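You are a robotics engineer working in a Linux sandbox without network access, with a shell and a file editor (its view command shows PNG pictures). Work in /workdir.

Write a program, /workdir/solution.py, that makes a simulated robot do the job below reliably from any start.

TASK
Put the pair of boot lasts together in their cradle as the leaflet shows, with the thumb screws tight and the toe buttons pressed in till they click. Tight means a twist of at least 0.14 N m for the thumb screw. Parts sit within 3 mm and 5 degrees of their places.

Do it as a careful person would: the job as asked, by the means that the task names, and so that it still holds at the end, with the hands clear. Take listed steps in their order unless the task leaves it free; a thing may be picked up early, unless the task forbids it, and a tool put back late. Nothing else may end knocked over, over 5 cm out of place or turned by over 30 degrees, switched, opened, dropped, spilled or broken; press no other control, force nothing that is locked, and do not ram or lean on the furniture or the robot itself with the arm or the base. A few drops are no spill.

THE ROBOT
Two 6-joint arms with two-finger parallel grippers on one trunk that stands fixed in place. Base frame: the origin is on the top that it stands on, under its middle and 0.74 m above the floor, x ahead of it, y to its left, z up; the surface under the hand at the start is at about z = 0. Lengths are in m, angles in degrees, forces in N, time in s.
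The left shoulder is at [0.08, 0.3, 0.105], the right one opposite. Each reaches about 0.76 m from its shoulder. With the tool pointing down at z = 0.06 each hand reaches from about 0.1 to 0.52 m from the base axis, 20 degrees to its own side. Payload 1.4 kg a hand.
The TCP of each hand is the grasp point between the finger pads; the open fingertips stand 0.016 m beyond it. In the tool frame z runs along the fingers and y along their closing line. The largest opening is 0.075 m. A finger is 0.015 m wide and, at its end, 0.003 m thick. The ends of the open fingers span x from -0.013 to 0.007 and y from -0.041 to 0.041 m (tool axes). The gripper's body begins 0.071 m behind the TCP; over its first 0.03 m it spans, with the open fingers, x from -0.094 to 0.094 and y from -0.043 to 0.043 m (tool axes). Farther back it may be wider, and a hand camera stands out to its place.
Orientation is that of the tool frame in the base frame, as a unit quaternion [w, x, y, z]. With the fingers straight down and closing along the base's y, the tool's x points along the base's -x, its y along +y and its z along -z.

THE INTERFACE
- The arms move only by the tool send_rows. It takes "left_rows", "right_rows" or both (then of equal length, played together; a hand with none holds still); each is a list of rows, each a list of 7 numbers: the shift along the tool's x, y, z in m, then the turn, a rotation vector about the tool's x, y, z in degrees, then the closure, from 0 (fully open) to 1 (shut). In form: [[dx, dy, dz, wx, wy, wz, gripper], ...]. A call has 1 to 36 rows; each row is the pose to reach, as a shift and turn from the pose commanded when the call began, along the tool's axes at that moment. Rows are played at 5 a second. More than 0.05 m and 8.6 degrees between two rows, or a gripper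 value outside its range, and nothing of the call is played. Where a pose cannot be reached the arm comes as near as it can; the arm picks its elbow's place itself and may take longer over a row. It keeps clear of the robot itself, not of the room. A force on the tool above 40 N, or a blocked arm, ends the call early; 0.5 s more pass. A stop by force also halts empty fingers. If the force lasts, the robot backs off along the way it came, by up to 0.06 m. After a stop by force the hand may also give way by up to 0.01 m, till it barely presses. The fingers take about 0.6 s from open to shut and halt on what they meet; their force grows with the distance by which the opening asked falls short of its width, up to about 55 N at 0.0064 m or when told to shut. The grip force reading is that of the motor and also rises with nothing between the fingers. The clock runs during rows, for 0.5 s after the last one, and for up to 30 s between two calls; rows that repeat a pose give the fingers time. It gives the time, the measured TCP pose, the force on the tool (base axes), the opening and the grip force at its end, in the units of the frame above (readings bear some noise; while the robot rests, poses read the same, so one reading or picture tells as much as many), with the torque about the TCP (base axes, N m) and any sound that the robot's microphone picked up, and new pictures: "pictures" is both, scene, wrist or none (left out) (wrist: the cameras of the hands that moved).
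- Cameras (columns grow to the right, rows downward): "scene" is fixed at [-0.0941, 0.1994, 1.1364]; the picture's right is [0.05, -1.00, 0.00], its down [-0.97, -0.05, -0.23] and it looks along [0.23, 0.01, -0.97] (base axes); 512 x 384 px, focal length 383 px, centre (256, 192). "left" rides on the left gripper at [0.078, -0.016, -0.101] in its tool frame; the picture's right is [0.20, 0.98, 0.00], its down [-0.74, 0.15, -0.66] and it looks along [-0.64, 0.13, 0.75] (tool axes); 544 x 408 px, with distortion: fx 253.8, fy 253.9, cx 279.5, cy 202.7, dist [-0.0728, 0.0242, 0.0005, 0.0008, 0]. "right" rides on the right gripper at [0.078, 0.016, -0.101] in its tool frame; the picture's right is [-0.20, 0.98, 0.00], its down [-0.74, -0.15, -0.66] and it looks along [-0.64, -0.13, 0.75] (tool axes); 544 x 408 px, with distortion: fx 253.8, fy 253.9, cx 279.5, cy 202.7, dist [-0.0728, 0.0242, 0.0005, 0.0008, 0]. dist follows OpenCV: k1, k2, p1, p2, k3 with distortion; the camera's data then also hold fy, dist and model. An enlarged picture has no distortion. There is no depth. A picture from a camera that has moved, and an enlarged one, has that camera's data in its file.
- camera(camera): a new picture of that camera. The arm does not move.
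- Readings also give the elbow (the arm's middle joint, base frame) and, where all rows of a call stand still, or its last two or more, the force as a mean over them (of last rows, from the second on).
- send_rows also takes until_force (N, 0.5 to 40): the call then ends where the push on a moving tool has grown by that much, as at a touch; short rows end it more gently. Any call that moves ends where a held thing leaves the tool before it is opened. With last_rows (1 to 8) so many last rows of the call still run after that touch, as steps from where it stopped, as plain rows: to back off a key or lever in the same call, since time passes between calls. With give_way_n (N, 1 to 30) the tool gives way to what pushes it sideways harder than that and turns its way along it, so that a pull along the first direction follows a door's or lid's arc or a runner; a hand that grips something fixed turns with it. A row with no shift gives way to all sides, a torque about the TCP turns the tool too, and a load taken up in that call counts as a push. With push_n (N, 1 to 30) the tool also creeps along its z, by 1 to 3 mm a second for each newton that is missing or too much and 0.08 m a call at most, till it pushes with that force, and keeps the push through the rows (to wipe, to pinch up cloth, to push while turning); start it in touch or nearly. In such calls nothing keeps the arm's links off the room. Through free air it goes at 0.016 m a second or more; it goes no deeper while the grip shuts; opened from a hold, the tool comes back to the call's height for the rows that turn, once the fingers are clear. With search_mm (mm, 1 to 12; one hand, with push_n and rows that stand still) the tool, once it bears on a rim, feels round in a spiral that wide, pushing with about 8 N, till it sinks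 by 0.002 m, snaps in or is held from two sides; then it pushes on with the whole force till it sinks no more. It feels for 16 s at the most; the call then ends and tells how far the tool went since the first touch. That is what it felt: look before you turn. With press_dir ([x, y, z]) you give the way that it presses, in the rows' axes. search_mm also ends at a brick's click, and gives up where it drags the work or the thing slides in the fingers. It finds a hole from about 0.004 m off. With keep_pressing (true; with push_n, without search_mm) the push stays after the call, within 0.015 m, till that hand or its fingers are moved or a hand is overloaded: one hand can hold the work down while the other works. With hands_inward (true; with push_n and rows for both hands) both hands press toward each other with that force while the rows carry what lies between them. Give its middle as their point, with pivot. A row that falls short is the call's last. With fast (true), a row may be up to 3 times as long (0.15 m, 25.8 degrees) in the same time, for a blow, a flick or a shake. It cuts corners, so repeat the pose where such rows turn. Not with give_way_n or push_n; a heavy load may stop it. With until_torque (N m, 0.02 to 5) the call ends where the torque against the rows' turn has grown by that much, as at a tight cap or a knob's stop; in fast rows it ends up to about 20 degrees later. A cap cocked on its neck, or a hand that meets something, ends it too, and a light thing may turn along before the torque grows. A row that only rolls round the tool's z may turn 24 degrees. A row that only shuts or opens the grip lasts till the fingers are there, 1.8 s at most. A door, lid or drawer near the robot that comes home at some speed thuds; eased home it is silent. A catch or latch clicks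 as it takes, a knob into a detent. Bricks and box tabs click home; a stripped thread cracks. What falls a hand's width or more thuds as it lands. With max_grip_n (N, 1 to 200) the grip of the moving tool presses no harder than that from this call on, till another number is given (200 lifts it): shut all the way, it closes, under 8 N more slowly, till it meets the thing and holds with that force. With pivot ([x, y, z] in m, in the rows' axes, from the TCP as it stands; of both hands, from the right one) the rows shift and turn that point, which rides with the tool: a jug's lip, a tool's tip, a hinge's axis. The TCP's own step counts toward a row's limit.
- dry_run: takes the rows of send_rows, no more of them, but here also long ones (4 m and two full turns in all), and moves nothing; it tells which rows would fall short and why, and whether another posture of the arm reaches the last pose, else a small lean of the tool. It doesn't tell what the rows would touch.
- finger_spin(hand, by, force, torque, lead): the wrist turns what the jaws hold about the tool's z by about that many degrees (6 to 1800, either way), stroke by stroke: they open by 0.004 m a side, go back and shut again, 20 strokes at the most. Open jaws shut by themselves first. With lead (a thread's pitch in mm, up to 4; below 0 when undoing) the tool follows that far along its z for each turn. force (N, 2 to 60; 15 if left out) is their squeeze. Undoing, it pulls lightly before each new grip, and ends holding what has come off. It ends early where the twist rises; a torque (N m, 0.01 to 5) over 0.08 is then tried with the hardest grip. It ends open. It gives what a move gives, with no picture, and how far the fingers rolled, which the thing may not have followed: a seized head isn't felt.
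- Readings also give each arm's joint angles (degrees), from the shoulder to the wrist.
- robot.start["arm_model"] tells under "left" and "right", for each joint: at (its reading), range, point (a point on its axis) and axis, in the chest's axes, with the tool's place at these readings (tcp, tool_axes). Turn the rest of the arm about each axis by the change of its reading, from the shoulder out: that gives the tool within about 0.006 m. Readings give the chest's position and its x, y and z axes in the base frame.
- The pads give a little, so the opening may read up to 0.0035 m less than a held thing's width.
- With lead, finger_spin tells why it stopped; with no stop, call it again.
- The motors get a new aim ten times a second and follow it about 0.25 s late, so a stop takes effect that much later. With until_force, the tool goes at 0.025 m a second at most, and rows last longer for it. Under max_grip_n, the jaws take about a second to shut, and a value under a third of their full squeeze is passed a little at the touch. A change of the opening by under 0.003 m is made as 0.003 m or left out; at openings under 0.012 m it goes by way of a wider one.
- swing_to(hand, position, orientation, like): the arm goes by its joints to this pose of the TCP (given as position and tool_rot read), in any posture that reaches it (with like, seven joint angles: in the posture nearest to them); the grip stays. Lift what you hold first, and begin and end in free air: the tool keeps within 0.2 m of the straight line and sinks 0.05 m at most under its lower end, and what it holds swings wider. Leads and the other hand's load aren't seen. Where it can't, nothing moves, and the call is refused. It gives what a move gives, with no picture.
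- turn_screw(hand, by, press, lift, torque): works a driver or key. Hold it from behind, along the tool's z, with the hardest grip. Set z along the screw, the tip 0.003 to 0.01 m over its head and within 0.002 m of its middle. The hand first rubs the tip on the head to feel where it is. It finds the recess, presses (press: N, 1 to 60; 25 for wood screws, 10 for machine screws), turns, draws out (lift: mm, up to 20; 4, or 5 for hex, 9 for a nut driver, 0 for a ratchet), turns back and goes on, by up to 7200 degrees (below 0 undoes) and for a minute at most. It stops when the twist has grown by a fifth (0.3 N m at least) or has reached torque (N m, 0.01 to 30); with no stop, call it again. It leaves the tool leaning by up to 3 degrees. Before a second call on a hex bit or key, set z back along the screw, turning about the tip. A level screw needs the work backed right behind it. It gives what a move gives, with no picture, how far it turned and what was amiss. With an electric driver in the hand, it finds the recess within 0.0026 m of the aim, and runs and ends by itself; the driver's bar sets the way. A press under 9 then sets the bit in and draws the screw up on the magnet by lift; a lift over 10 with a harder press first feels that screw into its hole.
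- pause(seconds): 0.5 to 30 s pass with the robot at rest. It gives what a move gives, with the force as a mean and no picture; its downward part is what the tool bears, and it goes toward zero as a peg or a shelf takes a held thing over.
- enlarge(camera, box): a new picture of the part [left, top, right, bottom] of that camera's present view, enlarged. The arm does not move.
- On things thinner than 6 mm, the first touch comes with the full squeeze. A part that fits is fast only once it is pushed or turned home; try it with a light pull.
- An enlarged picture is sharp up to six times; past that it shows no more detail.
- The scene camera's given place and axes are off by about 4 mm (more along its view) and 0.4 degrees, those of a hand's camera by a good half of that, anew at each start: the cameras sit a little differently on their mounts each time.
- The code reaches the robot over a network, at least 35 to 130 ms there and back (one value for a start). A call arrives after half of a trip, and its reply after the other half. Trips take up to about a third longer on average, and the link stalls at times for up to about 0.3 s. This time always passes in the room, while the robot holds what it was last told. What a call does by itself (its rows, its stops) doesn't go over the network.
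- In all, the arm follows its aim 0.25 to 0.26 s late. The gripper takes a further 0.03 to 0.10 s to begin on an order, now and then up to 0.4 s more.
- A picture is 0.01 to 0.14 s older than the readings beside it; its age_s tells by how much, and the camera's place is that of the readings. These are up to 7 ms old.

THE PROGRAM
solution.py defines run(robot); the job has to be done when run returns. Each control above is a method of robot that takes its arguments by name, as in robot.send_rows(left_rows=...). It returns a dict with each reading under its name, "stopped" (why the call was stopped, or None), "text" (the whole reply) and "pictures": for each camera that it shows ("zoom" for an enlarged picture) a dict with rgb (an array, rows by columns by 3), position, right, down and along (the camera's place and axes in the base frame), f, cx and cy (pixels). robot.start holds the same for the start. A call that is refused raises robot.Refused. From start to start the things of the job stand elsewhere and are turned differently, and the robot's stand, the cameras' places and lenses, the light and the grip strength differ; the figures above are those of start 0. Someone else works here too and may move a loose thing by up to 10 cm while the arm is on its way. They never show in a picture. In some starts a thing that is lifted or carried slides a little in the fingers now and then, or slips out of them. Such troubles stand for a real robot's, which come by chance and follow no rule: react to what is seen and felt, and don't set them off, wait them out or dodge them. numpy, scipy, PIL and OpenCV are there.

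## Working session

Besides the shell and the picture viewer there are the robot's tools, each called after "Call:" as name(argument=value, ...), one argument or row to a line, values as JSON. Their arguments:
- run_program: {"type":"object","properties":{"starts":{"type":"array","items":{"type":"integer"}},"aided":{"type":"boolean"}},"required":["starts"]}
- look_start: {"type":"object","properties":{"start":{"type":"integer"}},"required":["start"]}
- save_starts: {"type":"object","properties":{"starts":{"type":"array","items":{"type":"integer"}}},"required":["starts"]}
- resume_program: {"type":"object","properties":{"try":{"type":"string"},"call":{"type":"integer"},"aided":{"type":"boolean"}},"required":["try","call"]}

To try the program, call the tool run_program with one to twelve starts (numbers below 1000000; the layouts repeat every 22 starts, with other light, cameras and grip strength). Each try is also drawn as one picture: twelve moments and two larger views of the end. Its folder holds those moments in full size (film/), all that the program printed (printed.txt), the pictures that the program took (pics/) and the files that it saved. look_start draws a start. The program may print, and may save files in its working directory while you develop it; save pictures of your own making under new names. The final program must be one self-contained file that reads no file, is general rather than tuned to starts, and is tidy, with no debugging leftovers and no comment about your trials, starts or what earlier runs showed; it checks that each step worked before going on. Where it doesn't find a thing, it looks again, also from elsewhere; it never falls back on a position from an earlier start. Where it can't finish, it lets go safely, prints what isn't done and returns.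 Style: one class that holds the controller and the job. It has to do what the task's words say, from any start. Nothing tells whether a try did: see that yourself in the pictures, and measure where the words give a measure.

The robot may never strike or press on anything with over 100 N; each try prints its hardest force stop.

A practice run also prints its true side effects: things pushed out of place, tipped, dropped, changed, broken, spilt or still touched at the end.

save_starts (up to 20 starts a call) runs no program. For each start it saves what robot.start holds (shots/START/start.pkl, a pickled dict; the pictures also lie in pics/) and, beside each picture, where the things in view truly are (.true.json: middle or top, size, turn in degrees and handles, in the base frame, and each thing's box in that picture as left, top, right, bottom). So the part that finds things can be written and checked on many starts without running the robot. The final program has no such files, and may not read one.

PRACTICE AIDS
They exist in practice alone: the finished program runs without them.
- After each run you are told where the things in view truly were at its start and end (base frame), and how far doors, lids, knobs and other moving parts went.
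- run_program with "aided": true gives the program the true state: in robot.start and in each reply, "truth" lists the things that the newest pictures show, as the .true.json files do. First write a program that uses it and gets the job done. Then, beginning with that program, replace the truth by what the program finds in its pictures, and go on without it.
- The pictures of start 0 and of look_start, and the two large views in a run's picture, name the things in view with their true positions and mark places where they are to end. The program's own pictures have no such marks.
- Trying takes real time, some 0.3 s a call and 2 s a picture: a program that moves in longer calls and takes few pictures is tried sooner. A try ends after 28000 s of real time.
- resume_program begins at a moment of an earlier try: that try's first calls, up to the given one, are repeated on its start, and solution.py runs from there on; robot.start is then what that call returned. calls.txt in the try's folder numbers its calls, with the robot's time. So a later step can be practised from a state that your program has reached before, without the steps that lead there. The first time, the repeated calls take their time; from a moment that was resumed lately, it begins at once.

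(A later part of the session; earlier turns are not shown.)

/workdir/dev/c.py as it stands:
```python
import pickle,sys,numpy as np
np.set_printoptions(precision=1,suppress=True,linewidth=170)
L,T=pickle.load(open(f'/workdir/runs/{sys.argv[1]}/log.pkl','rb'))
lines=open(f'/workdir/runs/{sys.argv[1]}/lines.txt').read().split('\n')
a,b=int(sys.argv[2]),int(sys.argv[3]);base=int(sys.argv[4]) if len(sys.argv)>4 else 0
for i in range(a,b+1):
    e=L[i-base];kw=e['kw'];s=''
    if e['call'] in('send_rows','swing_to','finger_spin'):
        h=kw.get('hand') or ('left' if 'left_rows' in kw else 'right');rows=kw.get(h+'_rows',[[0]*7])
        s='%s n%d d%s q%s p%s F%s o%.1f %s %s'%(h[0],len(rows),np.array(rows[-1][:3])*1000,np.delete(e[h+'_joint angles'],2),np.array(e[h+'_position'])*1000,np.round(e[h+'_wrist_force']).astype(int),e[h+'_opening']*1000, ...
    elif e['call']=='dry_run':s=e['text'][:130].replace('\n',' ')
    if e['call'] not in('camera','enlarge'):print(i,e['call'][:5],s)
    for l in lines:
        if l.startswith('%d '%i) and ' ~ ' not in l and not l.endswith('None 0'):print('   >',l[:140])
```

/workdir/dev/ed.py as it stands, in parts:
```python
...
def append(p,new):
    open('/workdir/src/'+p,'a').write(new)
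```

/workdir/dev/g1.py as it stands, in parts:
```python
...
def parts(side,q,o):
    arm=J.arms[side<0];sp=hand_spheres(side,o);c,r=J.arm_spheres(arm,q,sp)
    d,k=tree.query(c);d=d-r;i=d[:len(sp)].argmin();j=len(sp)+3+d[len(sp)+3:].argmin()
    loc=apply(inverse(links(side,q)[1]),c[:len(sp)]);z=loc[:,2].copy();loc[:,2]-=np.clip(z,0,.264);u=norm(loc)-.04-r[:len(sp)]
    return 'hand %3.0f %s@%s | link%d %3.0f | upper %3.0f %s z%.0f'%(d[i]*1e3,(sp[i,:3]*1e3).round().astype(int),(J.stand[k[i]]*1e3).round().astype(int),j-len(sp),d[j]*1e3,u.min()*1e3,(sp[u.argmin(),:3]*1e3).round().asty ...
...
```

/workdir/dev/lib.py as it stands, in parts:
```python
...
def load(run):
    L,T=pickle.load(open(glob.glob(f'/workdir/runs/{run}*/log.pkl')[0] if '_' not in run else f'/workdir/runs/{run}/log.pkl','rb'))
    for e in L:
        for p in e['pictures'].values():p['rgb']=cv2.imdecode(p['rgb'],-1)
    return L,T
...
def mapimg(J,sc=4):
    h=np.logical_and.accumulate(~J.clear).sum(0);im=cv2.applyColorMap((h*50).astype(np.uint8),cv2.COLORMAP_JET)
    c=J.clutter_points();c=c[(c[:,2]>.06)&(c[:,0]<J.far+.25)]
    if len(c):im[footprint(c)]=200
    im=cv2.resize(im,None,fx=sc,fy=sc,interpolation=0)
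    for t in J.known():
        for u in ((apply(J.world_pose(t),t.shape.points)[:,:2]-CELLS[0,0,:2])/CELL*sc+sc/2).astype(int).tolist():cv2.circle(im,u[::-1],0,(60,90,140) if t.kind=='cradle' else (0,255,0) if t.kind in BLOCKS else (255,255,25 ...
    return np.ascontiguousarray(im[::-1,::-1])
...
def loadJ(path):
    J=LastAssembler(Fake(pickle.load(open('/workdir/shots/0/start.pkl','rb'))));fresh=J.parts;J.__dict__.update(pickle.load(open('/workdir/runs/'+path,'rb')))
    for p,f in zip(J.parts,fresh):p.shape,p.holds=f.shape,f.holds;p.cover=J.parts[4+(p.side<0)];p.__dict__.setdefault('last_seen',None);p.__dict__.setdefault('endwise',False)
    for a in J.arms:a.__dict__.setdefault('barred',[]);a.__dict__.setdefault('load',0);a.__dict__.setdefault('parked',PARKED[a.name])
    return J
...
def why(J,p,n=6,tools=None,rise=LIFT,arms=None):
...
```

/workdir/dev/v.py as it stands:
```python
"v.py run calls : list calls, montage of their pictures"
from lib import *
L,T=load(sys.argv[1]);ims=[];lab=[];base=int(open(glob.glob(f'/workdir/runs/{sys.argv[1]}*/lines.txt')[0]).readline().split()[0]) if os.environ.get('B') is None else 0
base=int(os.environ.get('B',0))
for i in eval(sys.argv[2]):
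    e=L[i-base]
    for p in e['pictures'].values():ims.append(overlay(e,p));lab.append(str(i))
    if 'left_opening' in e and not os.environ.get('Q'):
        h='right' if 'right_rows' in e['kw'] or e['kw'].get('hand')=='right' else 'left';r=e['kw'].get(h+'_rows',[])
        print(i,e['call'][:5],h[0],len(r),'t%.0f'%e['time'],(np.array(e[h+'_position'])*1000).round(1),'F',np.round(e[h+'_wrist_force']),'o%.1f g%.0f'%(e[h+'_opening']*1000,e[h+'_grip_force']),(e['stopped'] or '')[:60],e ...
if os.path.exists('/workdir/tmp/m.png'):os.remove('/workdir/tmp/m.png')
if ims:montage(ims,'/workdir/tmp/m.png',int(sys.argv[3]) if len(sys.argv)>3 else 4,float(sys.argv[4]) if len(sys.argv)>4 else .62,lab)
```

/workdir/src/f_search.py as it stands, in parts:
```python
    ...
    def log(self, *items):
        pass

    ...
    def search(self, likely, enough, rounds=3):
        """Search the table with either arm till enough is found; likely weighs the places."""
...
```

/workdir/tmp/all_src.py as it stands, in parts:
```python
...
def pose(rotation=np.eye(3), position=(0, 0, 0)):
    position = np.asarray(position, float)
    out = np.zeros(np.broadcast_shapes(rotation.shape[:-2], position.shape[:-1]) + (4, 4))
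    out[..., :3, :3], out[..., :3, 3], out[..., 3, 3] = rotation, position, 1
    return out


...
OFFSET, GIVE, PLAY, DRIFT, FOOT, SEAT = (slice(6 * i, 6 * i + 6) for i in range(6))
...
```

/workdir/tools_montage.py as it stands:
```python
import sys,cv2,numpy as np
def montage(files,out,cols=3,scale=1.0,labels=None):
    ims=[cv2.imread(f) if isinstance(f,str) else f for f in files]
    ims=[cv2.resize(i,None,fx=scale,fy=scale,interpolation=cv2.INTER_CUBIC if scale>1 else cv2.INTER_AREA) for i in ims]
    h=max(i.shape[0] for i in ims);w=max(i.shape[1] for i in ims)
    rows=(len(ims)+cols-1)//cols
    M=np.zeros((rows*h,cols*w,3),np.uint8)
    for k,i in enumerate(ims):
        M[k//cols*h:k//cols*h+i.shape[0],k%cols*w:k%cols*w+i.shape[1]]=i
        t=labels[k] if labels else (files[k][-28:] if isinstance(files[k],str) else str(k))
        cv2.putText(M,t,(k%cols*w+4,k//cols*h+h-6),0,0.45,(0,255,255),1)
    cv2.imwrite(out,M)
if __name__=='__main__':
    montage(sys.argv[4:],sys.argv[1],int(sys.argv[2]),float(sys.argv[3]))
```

```bash
cd /workdir/dev; cat l.sh; grep -v "^[0-9]* ~\| aim \| stage \| stroke " ../runs/036_start53/lines.txt | cut -c1-170 | awk '$1>380' | head -120
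```

```text
#!/bin/bash
# l.sh run [from [to]] : condensed log
awk -v a=${2:-0} -v b=${3:-99999} '$1+0>=a && $1+0<=b' /workdir/runs/$1/lines.txt | grep -v ' ~ ' | grep -v 'None 0$' | grep -Ev "${X:-^$}" | cut -c1-${W:-120}
382 reg 1 0.615 28.8 [1.25 -0.09 0.51 0.75 -1.00 -0.35]
391 seated? right heel [-1.04 0.10 -1.11 -0.22 -1.09 -0.68]
391 snap right heel t 620
391 DONE right heel
393 move left instep (right 0.8 None 72 0)
401 closed left instep 0.0555 [-0.0003 -0.0007 -0.0000 -0.0049 -0.0004 -0.0005]
403 in hand [-0.10 -0.18 0.52 -0.28 0.22 -0.41]
492 reg 8 0.457 19.1 [-2.5 1.0 0.9 -0.2 0.3 -0.2]
498 reg 8 0.49 1.43 [-0.50 -0.21 -0.38 -0.07 -0.17 0.19]
498 move left instep (right 1.4 None 72 0)
501 reg 8 0.542 2.87 [-0.28 0.56 -1.10 -0.20 -0.19 0.15]
503 reg 8 0.566 171 [-5.9 -2.6 6.6 1.4 2.2 0.1]
505 closed left instep 0.0555 [0.0000 -0.0013 0.0008 0.0043 0.0021 0.0016]
507 reg 8 0.567 34.5 [-2.4 -1.4 -0.7 -0.8 0.1 -0.9]
507 in hand [-0.16 -0.15 0.72 0.70 0.48 -0.09]
591 reg 8 0.537 241 [-5.0 -2.5 8.0 -0.8 0.8 1.5]
597 reg 8 0.514 10.7 [-0.46 -0.76 -0.89 -0.78 0.25 0.59]
597 move left instep (right 1.4 None 72 0)
602 reg 1 0.468 11.5 [-0.2 -1.8 1.7 0.2 0.2 -0.6]
604 closed left instep 0.0536 [-0.0002 0.0001 0.0009 0.0002 0.0049 0.0035]
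606 reg 8 0.515 18.4 [-0.69 0.03 -0.35 -0.82 -0.12 0.60]
606 in hand [-2.2 -0.2 1.4 0.5 0.3 -0.1]
609 reg 1 0.637 29.3 [0.6 2.6 -4.0 -0.1 0.8 0.2]
697 move left instep (right 1.4 None 72 0)
704 closed left instep 0.0543 [0.0008 0.0006 -0.0007 -0.0004 -0.0015 -0.0021]
706 in hand [0.17 -0.11 -0.46 -0.14 0.06 -0.14]
794 reg 8 0.524 3.05 [-1.5 0.6 -0.3 0.2 0.1 0.2]
800 reg 4 0.651 72 [-1.3 -0.3 1.8 1.3 0.0 -0.1]
800 move left instep (right 2.1 None 72 0)
803 reg 1 0.521 17.9 [1.2 2.1 0.9 0.1 0.7 0.0]
805 reg 1 0.52 0.802 [-0.55 0.42 0.13 0.18 0.07 0.01]
808 closed left instep 0.0547 [0.0001 0.0014 -0.0001 0.0061 -0.0015 -0.0043]
810 in hand [0.57 0.00 -0.12 0.42 -0.52 0.13]
877 seated? left instep [1.8 -2.5 0.5 0.5 -0.1 0.2]
879 seated? left instep [0.9 -2.0 0.3 0.4 0.1 -0.8]
879 snap left instep t 1169
879 DONE left instep
881 move right instep (left 0.7 None 72 0)
889 closed right instep 0.0559 [-0.0003 -0.0007 0.0007 -0.0023 -0.0011 0.0068]
891 in hand [-1.7 0.1 0.5 -0.0 -0.6 0.3]
912 seated? right instep [-1.32 0.61 0.14 0.22 0.04 -0.08]
912 snap right instep t 1211
912 DONE right instep
912 move left screw (left 2.7 None 34 0)
924 closed left screw 0.0201 [0.0003 0.0014 -0.0005 -0.0040 0.0004 0.0079]
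927 in hand [-0.60 0.14 -1.12 0.41 -0.07 0.46]
961 seated? left screw [0.9 -1.9 1.9 0.5 2.5 0.1]
963 over left screw right 20
1030 proud left screw [-1.4 -0.1 2.6]
1030 snap left screw t 1440
1030 DONE left screw
1032 move right screw (left 2.8 None 34 0)
1041 closed right screw 0.0201 [0.0003 0.0005 -0.0001 0.0010 -0.0006 0.0005]
1044 in hand [-0.25 0.05 -0.37 -0.11 -0.16 0.03]
1061 seated? right screw [-0.5 0.2 3.7 -0.1 -0.6 -0.2]
1061 over right screw left 23
1128 proud right screw [-0.2 -0.1 1.7]
1128 snap right screw t 1650
1128 DONE right screw
1128 move left thimble (left 0.5 None 33 0)
1139 closed left thimble 0.0198 [-0.0003 0.0007 -0.0000 0.0075 -0.0016 0.0031]
1142 in hand [0.29 0.09 0.57 1.23 0.55 0.18]
1212 seated? left thimble [-0.2 -0.3 -2.2 2.5 3.0 -0.2]
1212 snap left thimble t 1735
1212 DONE left thimble
1212 move right thimble (left 3 None 33 0)
1221 closed right thimble 0.0182 [-0.0001 -0.0004 -0.0003 -0.0002 0.0019 -0.0003]
1223 reg 8 0.514 0.952 [0.28 0.59 0.19 -0.05 0.13 0.07]
1224 in hand [-0.14 -0.05 -0.12 1.02 1.18 -0.02]
1232 reg 8 0.508 1.02 [1.19 0.20 0.21 -0.04 -0.05 0.19]
1237 reg 8 0.533 6.65 [-0.8 -1.7 1.0 0.0 0.2 -0.3]
1248 seated? right thimble [-0.29 -0.01 0.22 -0.42 -0.95 -0.10]
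1248 snap right thimble t 1779
1248 DONE right thimble
1250 move left button (right 4.2 None 24 0)
1262 closed left button 0.0125 [-0.0004 0.0008 -0.0005 0.0049 0.0012 0.0008]
1265 in hand [-2.0 -0.2 -0.9 0.1 -0.5 0.0]
1297 lean [8.1 6.9] 5.71 3.61
1297 over left button right 0.175
1301 reg 8 0.481 1.46 [-0.24 1.01 -0.65 0.17 0.16 0.01]
1304 reg 8 0.532 2.03 [-0.13 0.55 -0.54 0.16 0.24 0.03]
1307 pushed 14 snap [256.7 -29.4 63.5] (0 -2.9 13.3)
1308 pressed True -6.2
1309 snap left button t 1861
1309 DONE left button
1309 move right button (right 9 90 24 0)
1310 barred right [81.9 42.6 68.4 47.7 86.9 -8.0] 35 1 81 row 36: the arm would meet the other arm; short by 0.013 m and 0.0 deg
1312 move right button (left 8.8 90 24 0)
1316 reg 4 0.629 238 [1.2 7.2 13.0 -1.4 -0.2 0.3]
1324 closed right button 0.0125 [0.0002 -0.0005 0.0001 0.0052 0.0026 -0.0003]
1327 in hand [0.12 0.50 -0.89 0.22 -1.32 -0.01]
1349 reg 4 0.725 95.4 [1.4 -8.3 -10.4 0.7 0.3 -0.3]
1352 move right button (left 5.1 None 24 0)
```

View /workdir/runs/036_start53/film.png

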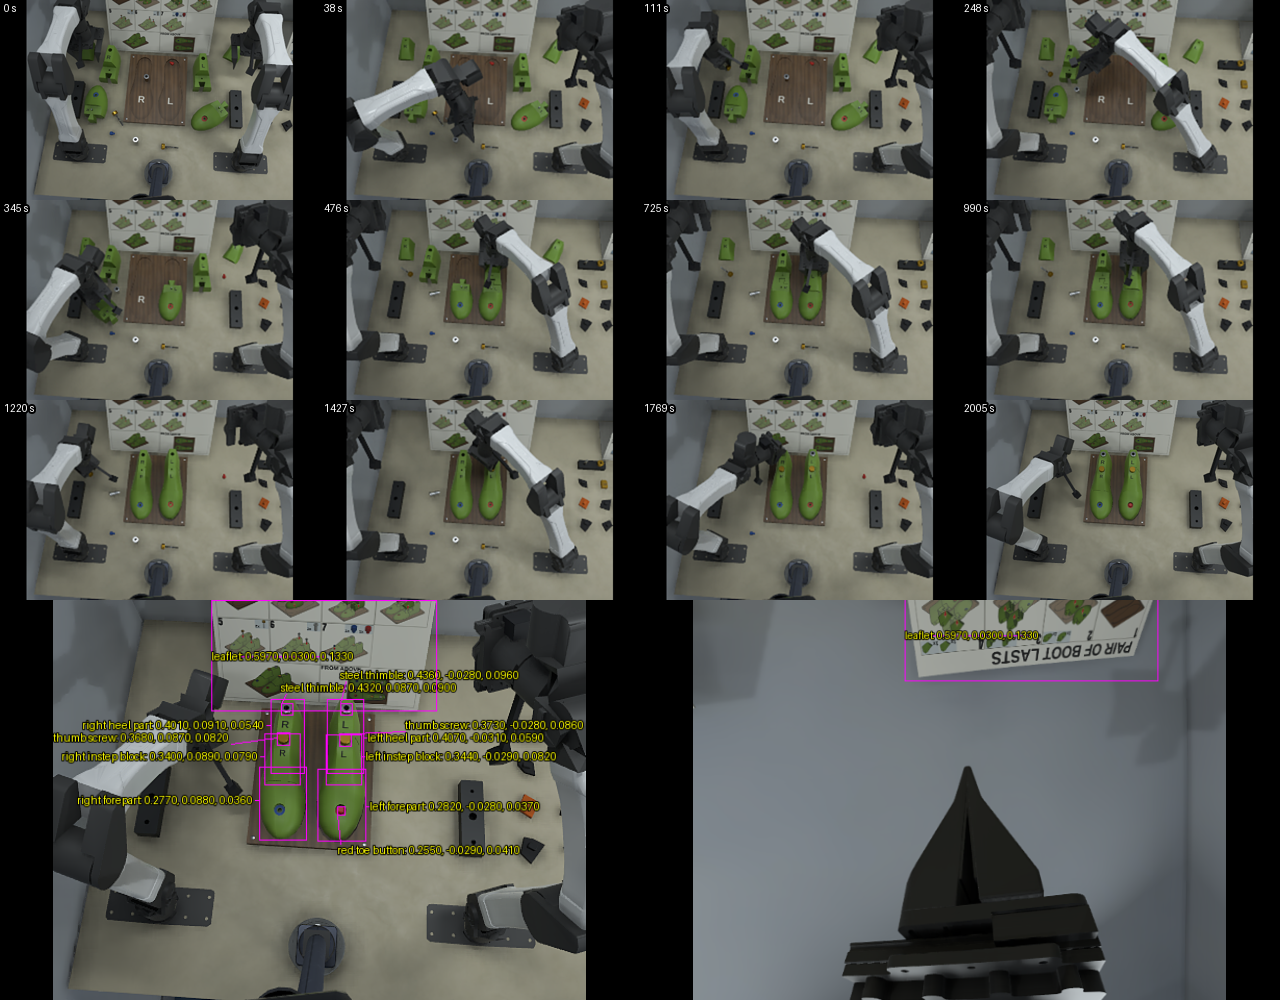

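```bash
cd /workdir/dev; cat tr.py; python3 - <<'EOF'
import pickle,numpy as np
L,T=pickle.load(open('/workdir/runs/036_start53/log.pkl','rb'))
last={}
for i,e in enumerate(L):
    for t in e.get('truth') or []:
        if t['name'] in('left forepart','left heel part'):
            c=np.round(np.array(t['centre'])*1000,1)
            if t['name'] not in last or np.abs(c-last[t['name']]).max()>=.9:
                last[t['name']]=c
                if i>200:print(i,t['name'],c,t.get('yaw'),t.get('tilt'))
EOF
./l.sh 036_start53 225 500
```

```text
"tr.py run from to regex : truth changes"
import pickle,sys,re
L,T=pickle.load(open(f'/workdir/runs/{sys.argv[1]}/log.pkl','rb'))
base=int(sys.argv[5]) if len(sys.argv)>5 else 0
seen=set()
for i in range(int(sys.argv[2]),min(int(sys.argv[3])+1,len(L)+base)):
    out=[]
    for t in L[i-base].get('truth') or []:
        k=(t['name'],tuple(t['centre']),t.get('tilt'),t['yaw'])
        if re.search(sys.argv[4],t['name']) and k not in seen:seen.add(k);out.append('%s %s y%d t%d'%(''.join(w[0] for w in t['name'].split()),[round(c*1000) for c in t['centre']],t['yaw'],t.get('tilt',0)))
    if out:print(i,L[i-base]['call'][:6],'; '.join(out))
244 left heel part [ 397. -152.   81.] -178.0 3
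247 left heel part [403. -34. 125.] -179.0 2
249 left heel part [406. -33. 104.] -179.0 1
250 left heel part [404. -33. 107.] -179.0 1
251 left heel part [405. -33. 110.] -179.0 0
253 left heel part [406. -33. 110.] -179.0 0
254 left heel part [406. -34. 109.] -179.0 0
255 left heel part [405. -33. 109.] -179.0 0
257 left heel part [407. -33. 110.] -179.0 0
258 left heel part [406. -33. 108.] -179.0 0
259 left heel part [405. -32.  99.] -179.0 1
260 left heel part [403. -33.  96.] -179.0 1
262 left heel part [402. -32.  83.] -179.0 0
263 left heel part [403. -32.  64.] -179.0 0
264 left heel part [403. -32.  60.] -179.0 1
265 left forepart [279. -29.  36.] -179.0 0
265 left heel part [403. -32.  59.] -179.0 3
266 left heel part [405. -34. 109.] -179.0 2
268 left heel part [407. -35. 110.] -179.0 0
269 left heel part [406. -34. 110.] -179.0 0
270 left heel part [406. -32. 109.] -179.0 0
272 left heel part [406. -32.  97.] -179.0 1
273 left heel part [403. -33.  95.] -179.0 0
275 left heel part [403. -32.  80.] -179.0 0
276 left heel part [403. -33.  62.] -180.0 0
277 left heel part [404. -32.  59.] -180.0 2
278 left heel part [403. -32.  58.] -180.0 3
279 left forepart [280. -29.  36.] -180.0 0
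279 left heel part [405. -32. 108.] -180.0 1
280 left heel part [405. -33. 108.] -180.0 1
281 left heel part [408. -36. 109.] -179.0 0
282 left heel part [405. -35. 105.] -180.0 1
283 left heel part [407. -34. 111.] -179.0 0
285 left heel part [406. -34. 104.] -179.0 0
286 left heel part [406. -34. 109.] -180.0 0
287 left heel part [406. -35. 103.] -180.0 0
288 left heel part [407. -35. 102.] -180.0 1
289 left heel part [407. -35. 112.] -180.0 2
291 left heel part [406. -32. 108.] -180.0 0
292 left heel part [406. -32. 109.] -179.0 0
294 left heel part [407. -33. 109.] -180.0 0
295 left heel part [405. -32. 107.] -179.0 0
296 left heel part [406. -33. 111.] -179.0 0
297 left heel part [407. -33. 100.] -179.0 0
298 left heel part [403. -32.  97.] -180.0 0
300 left forepart [279. -29.  36.] -180.0 0
300 left heel part [404. -32.  84.] -179.0 0
301 left forepart [280. -29.  36.] -180.0 0
301 left heel part [404. -32.  66.] -179.0 0
302 left heel part [404. -32.  60.] -179.0 1
304 left heel part [406. -32. 112.] -179.0 1
306 left heel part [405. -32. 111.] -179.0 0
307 left heel part [405. -32. 110.] -179.0 0
308 left heel part [407. -32. 109.] -180.0 0
309 left heel part [407. -32. 108.] -180.0 0
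310 left heel part [405. -32. 108.] -180.0 0
311 left heel part [405. -31.  97.] -179.0 0
312 left heel part [403. -32.  96.] -179.0 0
314 left heel part [403. -31.  85.] -180.0 0
315 left forepart [279. -29.  36.] -179.0 0
315 left heel part [403. -31.  64.] -180.0 0
316 left heel part [403. -32.  60.] -180.0 1
317 left forepart [279. -28.  36.] -179.0 0
317 left heel part [403. -31.  59.] -180.0 2
318 left forepart [280. -29.  36.] -180.0 0
318 left heel part [405. -32. 110.] -180.0 1
320 left heel part [406. -35. 109.] -180.0 0
322 left heel part [406. -34. 107.] -180.0 0
324 left heel part [404. -32. 107.] -179.0 0
325 left heel part [405. -33. 109.] -180.0 0
326 left heel part [406. -33. 111.] -180.0 0
327 left heel part [405. -33.  96.] -180.0 0
328 left heel part [403. -33.  95.] -180.0 0
330 left forepart [279. -29.  36.] -180.0 0
330 left heel part [403. -33.  81.] -180.0 0
331 left heel part [403. -33.  65.] -180.0 0
332 left heel part [403. -32.  60.] -180.0 1
333 left heel part [403. -32.  59.] -180.0 2
334 left heel part [404. -33. 109.] -180.0 1
336 left heel part [408. -35. 109.] -180.0 0
337 left heel part [409. -35. 107.] -180.0 0
338 left heel part [407. -34. 109.] -180.0 0
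340 left heel part [407. -32. 108.] -180.0 0
341 left heel part [405. -32. 109.] -180.0 0
342 left heel part [408. -33. 111.] -180.0 0
343 left heel part [407. -33. 100.] -180.0 0
344 left heel part [403. -33.  95.] -180.0 0
345 left heel part [403. -33.  94.] -180.0 0
346 left heel part [403. -33.  83.] -180.0 0
347 left heel part [403. -33.  65.] -180.0 0
348 left heel part [403. -33.  61.] -180.0 1
349 left heel part [402. -33.  58.] -180.0 2
413 left heel part [402. -32.  58.] -180.0 2
442 left heel part [403. -32.  58.] -180.0 3
468 left forepart [280. -29.  36.] -180.0 0
468 left heel part [404. -32.  59.] -180.0 3
475 left forepart [281. -29.  36.] -180.0 0
476 left heel part [405. -32.  59.] -180.0 3
481 left forepart [282. -29.  36.] -180.0 0
483 left heel part [406. -32.  59.] -180.0 3
485 left forepart [283. -28.  36.] -180.0 0
488 left heel part [407. -32.  59.] -180.0 3
519 left heel part [406. -32.  59.] -180.0 3
526 left heel part [407. -32.  59.] -180.0 3
586 left forepart [287. -29.  39.] -179.0 4
586 left heel part [412. -29.  62.] -179.0 4
628 left heel part [412. -29.  61.] -179.0 4
633 left heel part [411. -29.  61.] -179.0 3
641 left forepart [287. -29.  38.] -179.0 3
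642 left forepart [287. -29.  39.] -179.0 3
644 left forepart [287. -29.  38.] -179.0 3
649 left heel part [411. -30.  61.] -179.0 3
651 left forepart [287. -29.  39.] -179.0 3
652 left forepart [287. -29.  38.] -179.0 3
687 left forepart [286. -29.  38.] -179.0 3
722 left heel part [410. -30.  61.] -179.0 3
724 left heel part [410. -30.  60.] -179.0 3
790 left heel part [411. -30.  60.] -179.0 3
791 left heel part [410. -30.  60.] -179.0 3
982 left forepart [285. -29.  38.] -179.0 2
988 left heel part [409. -31.  59.] -179.0 3
989 left heel part [409. -31.  60.] -179.0 3
994 left forepart [285. -28.  38.] -179.0 2
999 left heel part [409. -31.  59.] -179.0 3
1005 left heel part [409. -31.  60.] -179.0 3
1016 left forepart [284. -28.  38.] -180.0 2
1170 left heel part [408. -31.  60.] -180.0 3
1294 left forepart [282. -29.  37.] -179.0 1
1294 left heel part [407. -32.  59.] -179.0 2
1307 left forepart [282. -28.  37.] -179.0 1
1307 left heel part [407. -31.  59.] -179.0 2
227 aim right fore 0.6 (cc rh lf rf ri rt)
228 stage (-1.5 0 3) [-1.2 -0.3 3.8 -0.1 0.2 -0.1]
229 stage (1.5 0 -2) [0.6 0.8 2.3 0.5 0.4 -0.0]
233 seated? right fore [0.39 0.68 0.62 -0.36 -0.03 -0.73]
233 snap right fore t 420
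233 DONE right fore
235 move left heel (right 1 None 75 0)
243 closed left heel 0.0581 [-0.0004 0.0002 -0.0009 0.0011 0.0006 0.0002]
245 in hand [-0.80 0.24 -0.52 0.21 0.25 -0.10]
248 aim left heel 11.9 (cc lh li lb)
252 aim left heel 1.4 (cc lh li lb)
256 aim left heel 1.4 (cc lh li lb)
259 stage (-2.5 0 44) [-1.6 -1.8 45.0 -0.4 -0.1 -0.1]
261 stage (1 0 42) [1.2 -0.5 40.8 -0.7 -0.3 -0.1]
262 stage (0.5 0 28) [1.2 -1.2 27.7 -0.2 -0.1 -0.1]
263 stage (0.3 0 11) [0.4 -0.7 9.4 -0.1 0.0 0.1]
265 stage (0 0 -2) [-0.3 -1.8 3.0 -0.5 0.2 -0.0]
267 aim left heel 2.4 (cc lh li lb)
271 aim left heel 0.5 (cc lh li)
272 stage (-2.5 0 44) [-1.7 -1.9 41.4 -0.3 -0.4 -0.1]
274 stage (1 0 42) [0.5 -0.1 39.9 -0.3 -0.3 0.2]
275 stage (0.5 0 28) [0.2 -1.1 25.6 -0.0 0.1 0.3]
276 stage (0.3 0 11) [0.2 -0.7 7.1 -0.1 -0.0 -0.1]
278 stage (0 0 -2) [-0.2 -1.3 3.0 -0.5 0.5 0.1]
280 aim left heel 2 (cc lh li)
284 aim left heel 1.7 (cc lh li lb)
288 stage (-2.5 0 44) [-3.3 1.0 47.0 -0.4 0.7 -0.0]
290 aim left heel 4.1 (cc lh li lb)
293 aim left heel 1.2 (cc lh li)
297 stage (-2.5 0 44) [-3.7 -0.6 45.2 -0.2 0.2 0.0]
299 stage (1 0 42) [0.0 -0.6 42.4 -0.2 0.1 -0.1]
300 stage (0.5 0 28) [-1.0 -0.1 28.4 -0.0 0.3 0.0]
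301 stage (0.3 0 11) [-1.1 -0.6 11.7 -0.1 0.1 0.0]
303 stage (0 0 -2) [-1.8 -0.9 3.9 -0.4 0.5 0.1]
305 aim left heel 2.4 (cc lh li lb)
309 aim left heel 2.3 (cc lh li lb)
311 stage (-2.5 0 44) [-2.4 -1.5 43.0 0.0 0.2 0.1]
313 stage (1 0 42) [0.4 -0.8 41.4 -0.2 0.1 0.4]
314 stage (0.5 0 28) [-0.1 -1.6 29.9 -0.0 0.4 0.1]
315 stage (0.3 0 11) [0.4 -1.5 8.8 -0.0 0.1 0.1]
317 stage (0 0 -2) [-0.0 -1.7 3.6 -0.5 0.7 0.2]
319 aim left heel 2.2 (cc lh li lb)
323 aim left heel 2 (cc lh li lb)
327 stage (-2.5 0 44) [-0.5 -0.1 41.4 -0.1 -0.3 0.0]
329 stage (1 0 42) [0.6 0.3 40.3 -0.1 -0.0 0.0]
330 stage (0.5 0 28) [0.6 0.0 26.4 -0.1 0.0 0.0]
331 stage (0.3 0 11) [0.9 0.2 9.6 -0.0 -0.1 0.0]
333 stage (0 0 -2) [-0.4 -0.3 2.7 -0.5 0.8 0.0]
335 aim left heel 2.7 (cc lh li lb)
339 aim left heel 1.7 (cc lh li lb)
343 stage (-2.5 0 44) [-2.9 -0.3 44.8 -0.3 0.0 -0.0]
345 stage (1 0 42) [0.6 0.9 39.5 -0.1 -0.1 -0.2]
346 stage (0.5 0 28) [-0.1 0.8 27.6 -0.1 0.0 -0.0]
347 stage (0.3 0 11) [-0.1 0.6 9.5 -0.1 -0.1 -0.1]
349 stage (0 0 -2) [0.6 0.2 2.0 -0.4 0.4 0.0]
353 seated? left heel [-1.2 0.7 2.2 -0.1 1.7 -0.3]
353 snap left heel t 572
353 DONE left heel
355 move right heel (left 0.8 None 75 0)
363 closed right heel 0.0585 [-0.0003 -0.0004 -0.0009 -0.0003 -0.0008 -0.0033]
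365 in hand [-1.7 0.2 1.2 -0.1 0.1 -0.5]
368 reg 1 0.636 55.4 [0.2 1.5 3.2 0.6 -1.2 -0.4]
368 aim right heel 11.4 (cc lh rh ri ls)
372 reg 8 0.589 36.1 [-0.12 0.80 0.66 0.72 -1.09 -0.64]
372 aim right heel 1.6 (cc lh rh ri)
376 reg 8 0.597 39.1 [1.1 1.8 0.2 0.9 -1.2 -0.3]
376 aim right heel 0.9 (cc lh rh ri)
380 stage (-2.5 0 44) [-2.8 0.8 43.1 0.2 0.1 -0.1]
382 reg 1 0.615 28.8 [1.25 -0.09 0.51 0.75 -1.00 -0.35]
382 stage (1 0 42) [-1.8 0.5 42.7 0.3 0.5 -0.1]
384 stage (0.5 0 28) [-2.8 0.8 26.1 0.2 0.9 -0.2]
386 stage (0.3 0 11) [-3.4 0.4 8.7 0.2 0.9 -0.4]
387 stage (0 0 -2) [-3.7 0.3 1.2 0.1 0.9 -0.4]
391 seated? right heel [-1.04 0.10 -1.11 -0.22 -1.09 -0.68]
391 snap right heel t 620
391 DONE right heel
393 move left instep (right 0.8 None 72 0)
401 closed left instep 0.0555 [-0.0003 -0.0007 -0.0000 -0.0049 -0.0004 -0.0005]
403 in hand [-0.10 -0.18 0.52 -0.28 0.22 -0.41]
406 aim left instep 24.2 (cc rh lf rf li)
410 aim left instep 4.7 (cc rh lf rf li)
414 aim left instep 2.6 (cc rh lf rf li)
418 aim left instep 1.6 (cc rh lf rf li)
422 stage (-1 0 13) [1.1 -0.5 13.3 -0.1 -0.3 0.3]
424 stage (-0.5 0 5) [2.1 -0.7 9.6 -0.9 0.1 0.3]
426 aim left instep 1.6 (cc rh lf rf li)
430 aim left instep 1.3 (cc rh lf rf li)
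434 stage (-1 0 13) [0.9 0.1 13.9 0.0 -0.1 0.4]
436 stage (-0.5 0 5) [2.1 0.7 10.3 -0.4 -0.0 0.1]
438 aim left instep 0.6 (cc rh lf rf li lb)
439 aim left instep 1.2 (cc rh lf rf li)
441 stage (-1 0 13) [0.2 0.8 13.5 -0.3 -0.4 -0.0]
443 stage (-0.5 0 5) [1.4 1.4 9.5 -0.8 0.4 0.2]
445 aim left instep 4.7 (cc rh lf rf li)
449 aim left instep 2.1 (cc rh lf rf li)
453 stage (-1 0 13) [0.9 1.0 14.3 0.2 -0.4 0.3]
454 stage (-0.5 0 5) [0.9 1.0 12.4 -0.2 0.0 0.2]
456 aim left instep 3.3 (cc rh lf rf li)
460 aim left instep 2.1 (cc rh lf rf li lb)
464 stage (-1 0 13) [0.7 -1.1 13.6 -0.3 -0.2 0.4]
465 stage (-0.5 0 5) [1.2 -0.8 11.0 -0.4 -0.1 0.3]
467 aim left instep 3.4 (cc rh lf rf li)
471 aim left instep 1.5 (cc rh lf rf li)
475 stage (-1 0 13) [1.4 1.0 13.4 0.2 -0.1 -0.1]
476 stage (-0.5 0 5) [1.3 2.0 11.4 -0.3 -0.2 -0.0]
478 aim left instep 3.5 (cc lh rh lf rf li)
482 aim left instep 3.3 (cc rh lf rf li)
486 stage (-1 0 13) [1.9 0.8 14.7 -0.1 -0.6 0.1]
487 stage (-0.5 0 5) [1.8 0.9 13.0 -0.4 -0.3 0.1]
492 reg 8 0.457 19.1 [-2.5 1.0 0.9 -0.2 0.3 -0.2]
498 reg 8 0.49 1.43 [-0.50 -0.21 -0.38 -0.07 -0.17 0.19]
498 move left instep (right 1.4 None 72 0)
```

```bash
cd /workdir/dev; python3 - <<'EOF'
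import glob,re,numpy as np
rows=[]
for f in sorted(glob.glob('/workdir/runs/03[346]_start*/lines.txt')):
    ls=open(f).read().split('\n');st=None;fo={}
    for l in ls:
        v=re.findall(r'\[(.*?)\]',l)
        if ' stage (0 0 -2)' in l:st=np.array(v[0].split(),float)
        m=re.search(r'seated\? (\w+) (fore|heel) \[',l)
        if m:
            x=np.array(v[0].split(),float)
            if m[2]=='fore':fo[m[1]]=x[0]
            elif st is not None:rows.append((f[14:26],m[1],fo.get(m[1],0),st[2],x[2],x[4],x[2]+66*np.radians(x[4])))
rows.sort(key=lambda r:-r[-1])
for r in rows[:12]:print(r[0],r[1],np.round(r[2:],1))
A=np.array([r[2:] for r in rows]);print(len(A),A.mean(0).round(2),A.std(0).round(2),np.sort(A[:,1])[-12:],np.sort(A[:,0])[:12])
EOF
grep "seated? left fore" ../runs/036_start53/lines.txt; X='aim|stage|stroke' ./l.sh 036_start23 560; X='aim|stage|stroke' ./l.sh 036_start7 660 | head -90
```

```text
036_start53/ left [-0.1  2.   2.2  1.7  4.2]
034_start23/ left [-2.2  1.   0.1  0.4  0.6]
034_start23/ right [-0.6  0.7 -0.   0.4  0.4]
034_start37/ right [0.2 0.2 0.1 0.1 0.2]
034_start36/ right [ 0.3  0.4  0.  -0.   0. ]
033_start25/ right [-0.2  0.5 -0.1  0.1  0. ]
034_start17/ left [ 1.1 -0.2  0.  -0.  -0. ]
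036_start59/ right [ 0.6  0.5 -0.2  0.1 -0.1]
033_start30/ right [-0.2  0.7 -0.2  0.1 -0.1]
036_start7/l left [ 0.8  1.5 -0.2  0.1 -0.1]
036_start23/ right [ 0.5  0.4 -0.1 -0.1 -0.1]
034_start40/ left [-0.1 -0.4 -0.1 -0.1 -0.2]
64 [ 0.33  0.44 -0.32 -0.11 -0.45] [0.61 0.52 0.44 0.3  0.74] [0.83 0.84 0.86 0.97 1.   1.   1.02 1.15 1.2  1.5  1.7  2.  ] [-2.2  -1.8  -0.81 -0.64 -0.3  -0.21 -0.21 -0.18 -0.17 -0.17 -0.09 -0.08]
154 seated? left fore [-0.09 1.05 0.06 0.63 -0.18 -0.05]
561 lean [7.9 6.4] 5.57 2.41
561 over left button left 0.133
572 pushed 14 snap [250.8 323.4 66.0] (1.1 0.2 14)
573 pressed True -3.31
574 snap left button t 862
574 DONE left button
574 move right button (left 4.3 None 24 0)
581 reg 1 0.532 1.01 [0.84 0.00 0.24 -0.04 0.04 0.01]
585 closed right button 0.0124 [0.0008 0.0006 -0.0003 0.0013 -0.0021 -0.0055]
587 reg 1 0.404 10.2 [-0.8 -4.6 1.9 -0.5 -0.2 -0.3]
588 in hand [0.03 -0.11 -0.33 -0.06 -0.80 -0.32]
606 lean [9.4 8.6] 5.44 3.95
606 over right button left 0.135
616 pushed 14 snap [249.2 441.2 66.0] (-0.6 0.5 15.8)
617 pressed True -3.45
618 snap right button t 912
618 DONE right button
624 reg 8 0.515 0.363 [-0.45 0.04 0.05 -0.03 -0.01 0.00]
627 review left fore [-16.5 -3.1 3.9]
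627 review right fore [-0.30 0.39 0.20]
668 reg 8 0.477 8.87 [-1.4 -3.7 -1.5 -0.6 0.4 -0.1]
668 move right thimble None
668 snap right thimble t 1222
668 FAILED right thimble
670 move left button (right 4.1 None 24 0)
680 closed left button 0.0124 [-0.0005 0.0000 -0.0000 -0.0032 0.0003 -0.0036]
683 in hand [-0.76 0.16 0.00 0.01 -0.52 -0.20]
703 lean [6.5 5.6] 4.66 2.19
703 over left button right 0.242
713 pushed 14 snap [198.9 80.0 64.0] (-1 1.8 15.2)
714 pressed True -5
715 snap left button t 1296
715 DONE left button
717 move right button (left 12.6 90 24 0)
738 move right button (left 12.3 90 27 0)
752 closed right button 0.0176 [0.0004 -0.0003 -0.0000 -0.0046 -0.0012 0.0024]
755 in hand [-0.9 1.2 0.5 -1.5 0.3 0.1]
758 reg 8 0.513 2.9 [0.8 0.1 -2.0 0.3 0.1 0.2]
765 reg 8 0.577 886 [3.7 1.9 11.4 -5.0 -1.0 1.1]
766 move right button (left 4.7 None 24 0)
776 closed right button 0.0124 [-0.0001 0.0006 0.0001 0.0018 0.0017 -0.0001]
779 in hand [-1.47 -1.34 -0.21 0.50 -0.58 -0.01]
780 barred left [84.9 -7.1 146.6 55.3 131.4 -68.1] 35 1 7.12 row 36: the arm would meet the robot's body; short by 0.004
781 barred left [82.2 -22.2 152.4 52.7 127.7 -92.2] 35 1 -3.68 row 36: the arm would meet the robot's body; short by 0.0
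782 barred left [89.6 -5.3 148.2 55.6 137.7 -58.3] 34 2 4.42 row 35: the arm would meet the robot's body; short by 0.011
785 reg 1 0.635 29.4 [3.1 -9.4 8.4 -0.6 -2.0 -1.7]
804 lean [9.2 8.5] 4.29 4.64
804 over right button left 0.36
814 pushed 14 snap [202.4 192.2 67.7] (0.9 -0.8 13)
815 pressed True -2.97
816 snap right button t 1526
816 DONE right button
828 move right thimble None
828 move right thimble None
834 move right thimble None
834 snap right thimble t 1604
834 FAILED right thimble
834 review left fore [-0.84 -0.18 0.45]
834 review right fore [0.83 -1.09 0.71]
```

```bash
cd /workdir/dev; export OMP_NUM_THREADS=1 OPENBLAS_NUM_THREADS=1; python3 c.py 036_start23 618 629 | cut -c1-150; Q=1 python3 v.py 036_start23 '[621,624,627]' 3 1; X='aim|stage|stroke' ./l.sh 036_start7 630 668;  X='aim|stage|stroke' ./l.sh 036_start29 600 800; X='aim|stage|stroke' ./l.sh 036_start51 | grep -A12 "move right thimble" | head -40
```

```text
618 send_ l n6 d[  0.6  -2.8 -38.7] q[-45.6  -3.9 113.1  67.   89.4  42.7] p[248.2 447.2 102.8] F[0 1 0] o0.0  
   > 618 snap right button t 912
   > 618 DONE right button
619 dry_r every row is in reach
620 send_ l n9 d[  67.6 -101.8   -7.6] q[-22.5  -7.7 115.3  59.2  91.6  95. ] p[347.3 376.9 115.5] F[0 0 1] o0.0  
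622 dry_r every row is in reach
623 send_ l n8 d[  29.8 -116.3  -65.2] q[-28.7  -1.  102.   40.5  66.5  66.1] p[446.6 394.  205.2] F[ 0 -1  0] o0.0  
   > 624 reg 8 0.515 0.363 [-0.45 0.04 0.05 -0.03 -0.01 0.00]
625 dry_r every row is in reach
626 send_ l n6 d[132.2 -22.1  16.6] q[  3.9  -1.5  96.4  45.2 100.5  70.6] p[466.7 261.6 210.6] F[1 0 0] o0.0  
   > 627 review left fore [-16.5 -3.1 3.9]
   > 627 review right fore [-0.30 0.39 0.20]
628 dry_r every row is in reach
629 send_ l n12 d[ -91.7  -36.1 -218.7] q[ -0.9 -11.1  59.5  66.9  88.   -2.2] p[370.9 300.6 428.9] F[ 0 -1 -1] o0.0  
633 seated? left thimble [-0.0 0.1 -0.0 0.4 2.1 0.0]
633 snap left thimble t 1109
633 DONE left thimble
644 reg 8 0.512 3.69 [1.34 1.06 -1.11 0.09 -0.07 0.14]
647 move right thimble None
656 move right thimble None
668 reg 8 0.477 8.87 [-1.4 -3.7 -1.5 -0.6 0.4 -0.1]
668 move right thimble None
668 snap right thimble t 1222
668 FAILED right thimble
618 proud right screw [-0.64 0.25 0.37]
618 snap right screw t 1001
618 DONE right screw
620 move left thimble (right 6.9 0 26.5 0)
632 closed left thimble 0.0198 [0.0013 -0.0000 0.0003 0.0025 -0.0037 -0.0050]
635 in hand [0.0 0.2 0.8 -0.1 -1.6 -0.3]
646 move left thimble (right 0.5 None 33 0)
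659 closed left thimble 0.0186 [-0.0005 -0.0000 0.0005 0.0037 -0.0006 -0.0046]
662 in hand [-0.03 -0.20 -1.49 0.46 0.93 -0.26]
665 slipped left thimble [0.34 0.01 0.25]
686 left thimble grey [0.35 -0.04 0.01] 0.72 2
688 move left thimble (right 1.4 None 33 0)
698 closed left thimble 0.0183 [-0.0006 0.0003 0.0007 0.0013 0.0004 0.0060]
701 in hand [-0.57 -0.02 0.68 -0.07 -0.12 0.34]
719 seated? left thimble [0.08 0.15 -0.16 -0.26 0.52 0.04]
719 snap left thimble t 1186
719 DONE left thimble
719 move right thimble (right 0.7 None 33 0)
728 closed right thimble 0.0195 [0.0001 0.0004 0.0005 0.0027 0.0051 0.0023]
731 in hand [-0.0 0.4 1.9 0.4 0.8 0.1]
753 seated? right thimble [0.11 -0.20 -0.15 -0.35 0.74 0.04]
753 snap right thimble t 1223
753 DONE right thimble
753 move left button (right 4.8 None 24 0)
757 reg 4 0.621 674 [-6.2 -10.1 17.4 3.3 0.0 0.1]
763 closed left button 0.0124 [-0.0004 -0.0005 0.0005 0.0012 -0.0015 0.0030]
766 in hand [-0.6 -0.1 1.9 0.0 -0.1 0.2]
769 reg 1 0.605 46.7 [-2.4 6.9 -6.4 -0.8 -0.6 0.4]
774 reg 1 0.504 1.95 [0.65 0.69 -0.07 -0.12 0.11 0.18]
779 reg 1 0.52 1.79 [1.11 -0.56 -0.10 -0.06 0.07 0.03]
788 lean [3.5 2.6] -0.341 0.517
788 over left button right 0.21
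792 reg 8 0.569 26.5 [0.6 -6.1 -1.5 -1.2 0.4 -1.1]
799 pushed 14 snap [200.7 73.9 63.9] (-0.6 0.6 11.9)
800 pressed True -4.56
667 move right thimble (right 6.9 0 26.5 0)
679 closed right thimble 0.0197 [0.0001 0.0005 0.0017 0.0073 -0.0003 -0.0029]
682 in hand [0.26 0.18 0.43 0.12 1.47 -0.17]
693 move right thimble (right 0.7 None 33 0)
705 closed right thimble 0.0186 [-0.0006 0.0003 0.0001 0.0020 0.0031 -0.0023]
708 in hand [-0.01 0.63 0.33 0.48 1.49 -0.13]
811 move right thimble (right 0.8 None 33 0)
822 closed right thimble 0.0197 [0.0015 -0.0005 -0.0013 -0.0057 -0.0044 -0.0106]
825 in hand [0.66 -0.75 -0.47 0.28 -0.73 -0.60]
850 seated? right thimble [-0.09 -0.01 -0.20 -0.74 0.26 0.03]
850 snap right thimble t 1311
850 DONE right thimble
850 move left button (right 4.9 None 24 0)
860 closed left button 0.0127 [-0.0004 -0.0007 -0.0002 -0.0067 -0.0015 -0.0002]
863 in hand [-1.8 0.2 -0.3 0.0 -0.8 -0.0]
892 feel
893 pushed 8 None [193.0 74.1 59.5] (-4.4 -0.6 9.8)
908 feel
909 pushed 8 None [195.3 73.0 60.5] (-4.7 -1.7 9)
```

View /workdir/tmp/m.png

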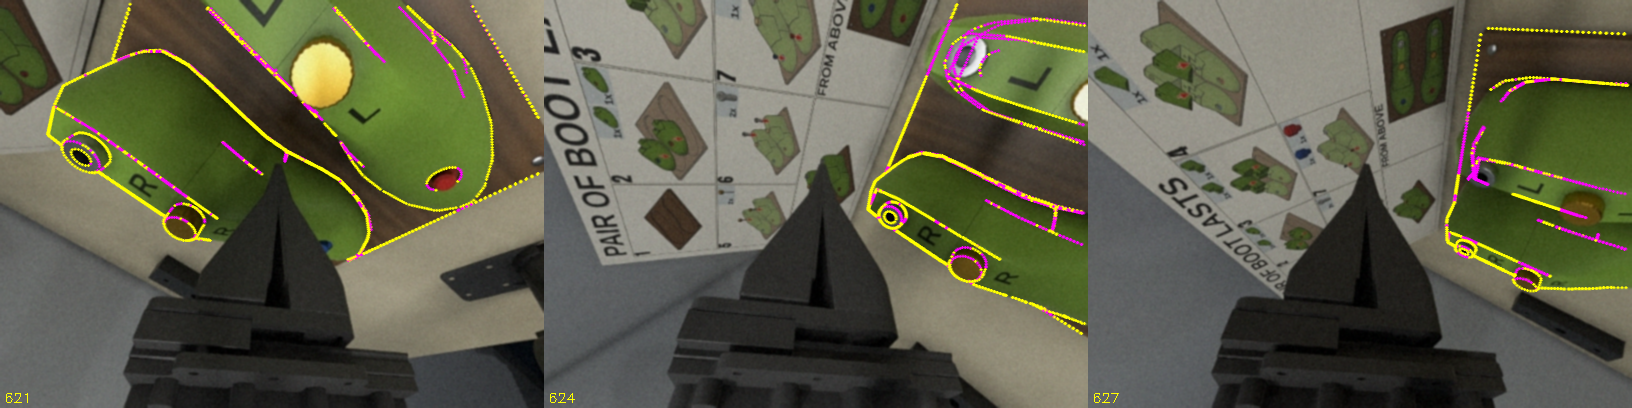

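```bash
cd /workdir/dev; export OMP_NUM_THREADS=1 OPENBLAS_NUM_THREADS=1; cat > t41.py <<'EOF'
from lib import *
J=loadJ('036_start7/J_668.pkl');p=J.parts[9];print(p.pose[:3,3],p.pose[2,2],J.cradle.pose[:3,3],J.snags,[a.parked for a in J.arms])
for a in J.arms:print(a.errors[:6].round(1),a.errors[FOOT].round(3),len(a.barred),a.sightings)
for J.daring in (0,.026):
  for h in '01':
    J.clutter=None;os.environ['H']=h;print('hold',h,J.daring);why(J,p,3)
cv2.imwrite('../tmp/m.png',mapimg(J))
EOF
python3 t41.py
```

```text
[-0.006  0.319  0.037] 0.9998724066055519 [0.285 0.136 0.   ] [] [array([ 0., 18., 32., 70., 90.,  0.]), array([ 20., -10.,  60.,  70.,  90.,   0.])]
[ 0.3  0.3 -0.5 -5.1 -1.7  0.1] [-0.02   0.01   0.001  0.005 -0.013 -0.   ] 0 81
[ 0.2  0.7 -0.1  2.4  2.6  4.1] [ 0.007  0.008 -0.003  0.001 -0.018  0.   ] 0 45
hold 0 0
l tilt 60 roll 0 [-152.   30.  131.   79.   94.   -1.] spare [-4. -3. -3.] slack -24.8 way 2 [  85.  -16. -108.   21.] at [-19. 359. 220.] vs [ 42. 318. 135.]
l tilt 60 roll 0 [-152.   29.  131.   79.   94.   -1.] spare [-4. -3. -4.] slack -25.1 way 2 [  85.  -16. -108.   21.] at [-18. 358. 222.] vs [ 42. 318. 135.]
l tilt 59 roll 0 [173.  29. 131.  79.  86.   3.] spare [ 1. -0. -3.] slack -25.2 way 2 link9 at [-207.  272.  139.] vs [ 22. 292. 113.]
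r tilt -59 roll 0 [103.  44.  79.   2. 115.  18.] spare [59. 64. 53.] slack -6.3 way 1 link5 at [-28.  52. 266.] vs [-47.  21. 257.]
r tilt -51 roll 0 [102.  48.  67.  18. 112.  20.] spare [47. 56. 40.] slack -6.7 way 0 [-28. -28. -34.  11.] at [ 15. 295.  86.] vs [ 22. 292.  88.]
r tilt -51 roll 0 [102.  47.  69.  17. 112.  20.] spare [49. 57. 41.] slack -6.9 way 0 [-52. -28. -34.  11.] at [ 19. 305. 107.] vs [ 22. 308. 113.]
hold 1 0
l tilt 60 roll 0 [-152.   30.  131.   79.   94.   -1.] spare [-4. -3. -3.] slack -24.8 way 2 [  85.  -16. -108.   21.] at [-19. 359. 220.] vs [ 42. 318. 135.]
l tilt 60 roll 0 [-152.   29.  131.   79.   94.   -1.] spare [-4. -3. -4.] slack -25.1 way 2 [  85.  -16. -108.   21.] at [-18. 358. 222.] vs [ 42. 318. 135.]
l tilt 59 roll 0 [173.  29. 131.  79.  86.   3.] spare [ 1. -0. -3.] slack -25.2 way 2 link9 at [-207.  272.  139.] vs [ 22. 292. 113.]
r tilt -51 roll 0 [102.  48.  67.  18. 112.  20.] spare [47. 56. 40.] slack -4.8 way 0 [-52. -24. -34.  11.] at [ 17. 310. 105.] vs [ 22. 308.  97.]
r tilt -51 roll 0 [102.  47.  69.  17. 112.  20.] spare [49. 57. 41.] slack -5.4 way 0 [-52. -24. -34.  11.] at [ 15. 306. 107.] vs [ 22. 308. 113.]
r tilt -51 roll 0 [102.  48.  67.  18. 112.  20.] spare [47. 56. 39.] slack -5.7 way 0 [-52. -24. -34.  11.] at [ 17. 312. 103.] vs [ 22. 308.  97.]
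hold 0 0.026
l tilt 60 roll 0 [-152.   30.  131.   79.   94.   -1.] spare [-4. -3. -3.] slack -24.8 way 2 [  85.  -16. -108.   21.] at [-19. 359. 220.] vs [ 42. 318. 135.]
l tilt 60 roll 0 [-152.   29.  131.   79.   94.   -1.] spare [-4. -3. -4.] slack -25.1 way 2 [  85.  -16. -108.   21.] at [-18. 358. 222.] vs [ 42. 318. 135.]
l tilt 59 roll 0 [173.  29. 131.  79.  86.   3.] spare [ 1. -0. -3.] slack -25.2 way 2 link9 at [-207.  272.  139.] vs [ 22. 292. 113.]
r tilt -59 roll 0 [103.  44.  79.   2. 115.  18.] spare [59. 64. 53.] slack -6.3 way 1 link5 at [-28.  52. 266.] vs [-47.  21. 257.]
r tilt -51 roll 0 [102.  48.  67.  18. 112.  20.] spare [47. 56. 40.] slack -6.7 way 0 [-28. -28. -34.  11.] at [ 15. 295.  86.] vs [ 22. 292.  88.]
r tilt -51 roll 0 [102.  47.  69.  17. 112.  20.] spare [49. 57. 41.] slack -6.9 way 0 [-52. -28. -34.  11.] at [ 19. 305. 107.] vs [ 22. 308. 113.]
hold 1 0.026
l tilt 60 roll 0 [-152.   30.  131.   79.   94.   -1.] spare [-4. -3. -3.] slack -24.8 way 2 [  85.  -16. -108.   21.] at [-19. 359. 220.] vs [ 42. 318. 135.]
l tilt 60 roll 0 [-152.   29.  131.   79.   94.   -1.] spare [-4. -3. -4.] slack -25.1 way 2 [  85.  -16. -108.   21.] at [-18. 358. 222.] vs [ 42. 318. 135.]
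l tilt 59 roll 0 [173.  29. 131.  79.  86.   3.] spare [ 1. -0. -3.] slack -25.2 way 2 link9 at [-207.  272.  139.] vs [ 22. 292. 113.]
r tilt -51 roll 0 [102.  48.  67.  18. 112.  20.] spare [47. 56. 40.] slack -4.8 way 0 [-52. -24. -34.  11.] at [ 17. 310. 105.] vs [ 22. 308.  97.]
r tilt -51 roll 0 [102.  47.  69.  17. 112.  20.] spare [49. 57. 41.] slack -5.4 way 0 [-52. -24. -34.  11.] at [ 15. 306. 107.] vs [ 22. 308. 113.]
r tilt -51 roll 0 [102.  48.  67.  18. 112.  20.] spare [47. 56. 39.] slack -5.7 way 0 [-52. -24. -34.  11.] at [ 17. 312. 103.] vs [ 22. 308.  97.]
```

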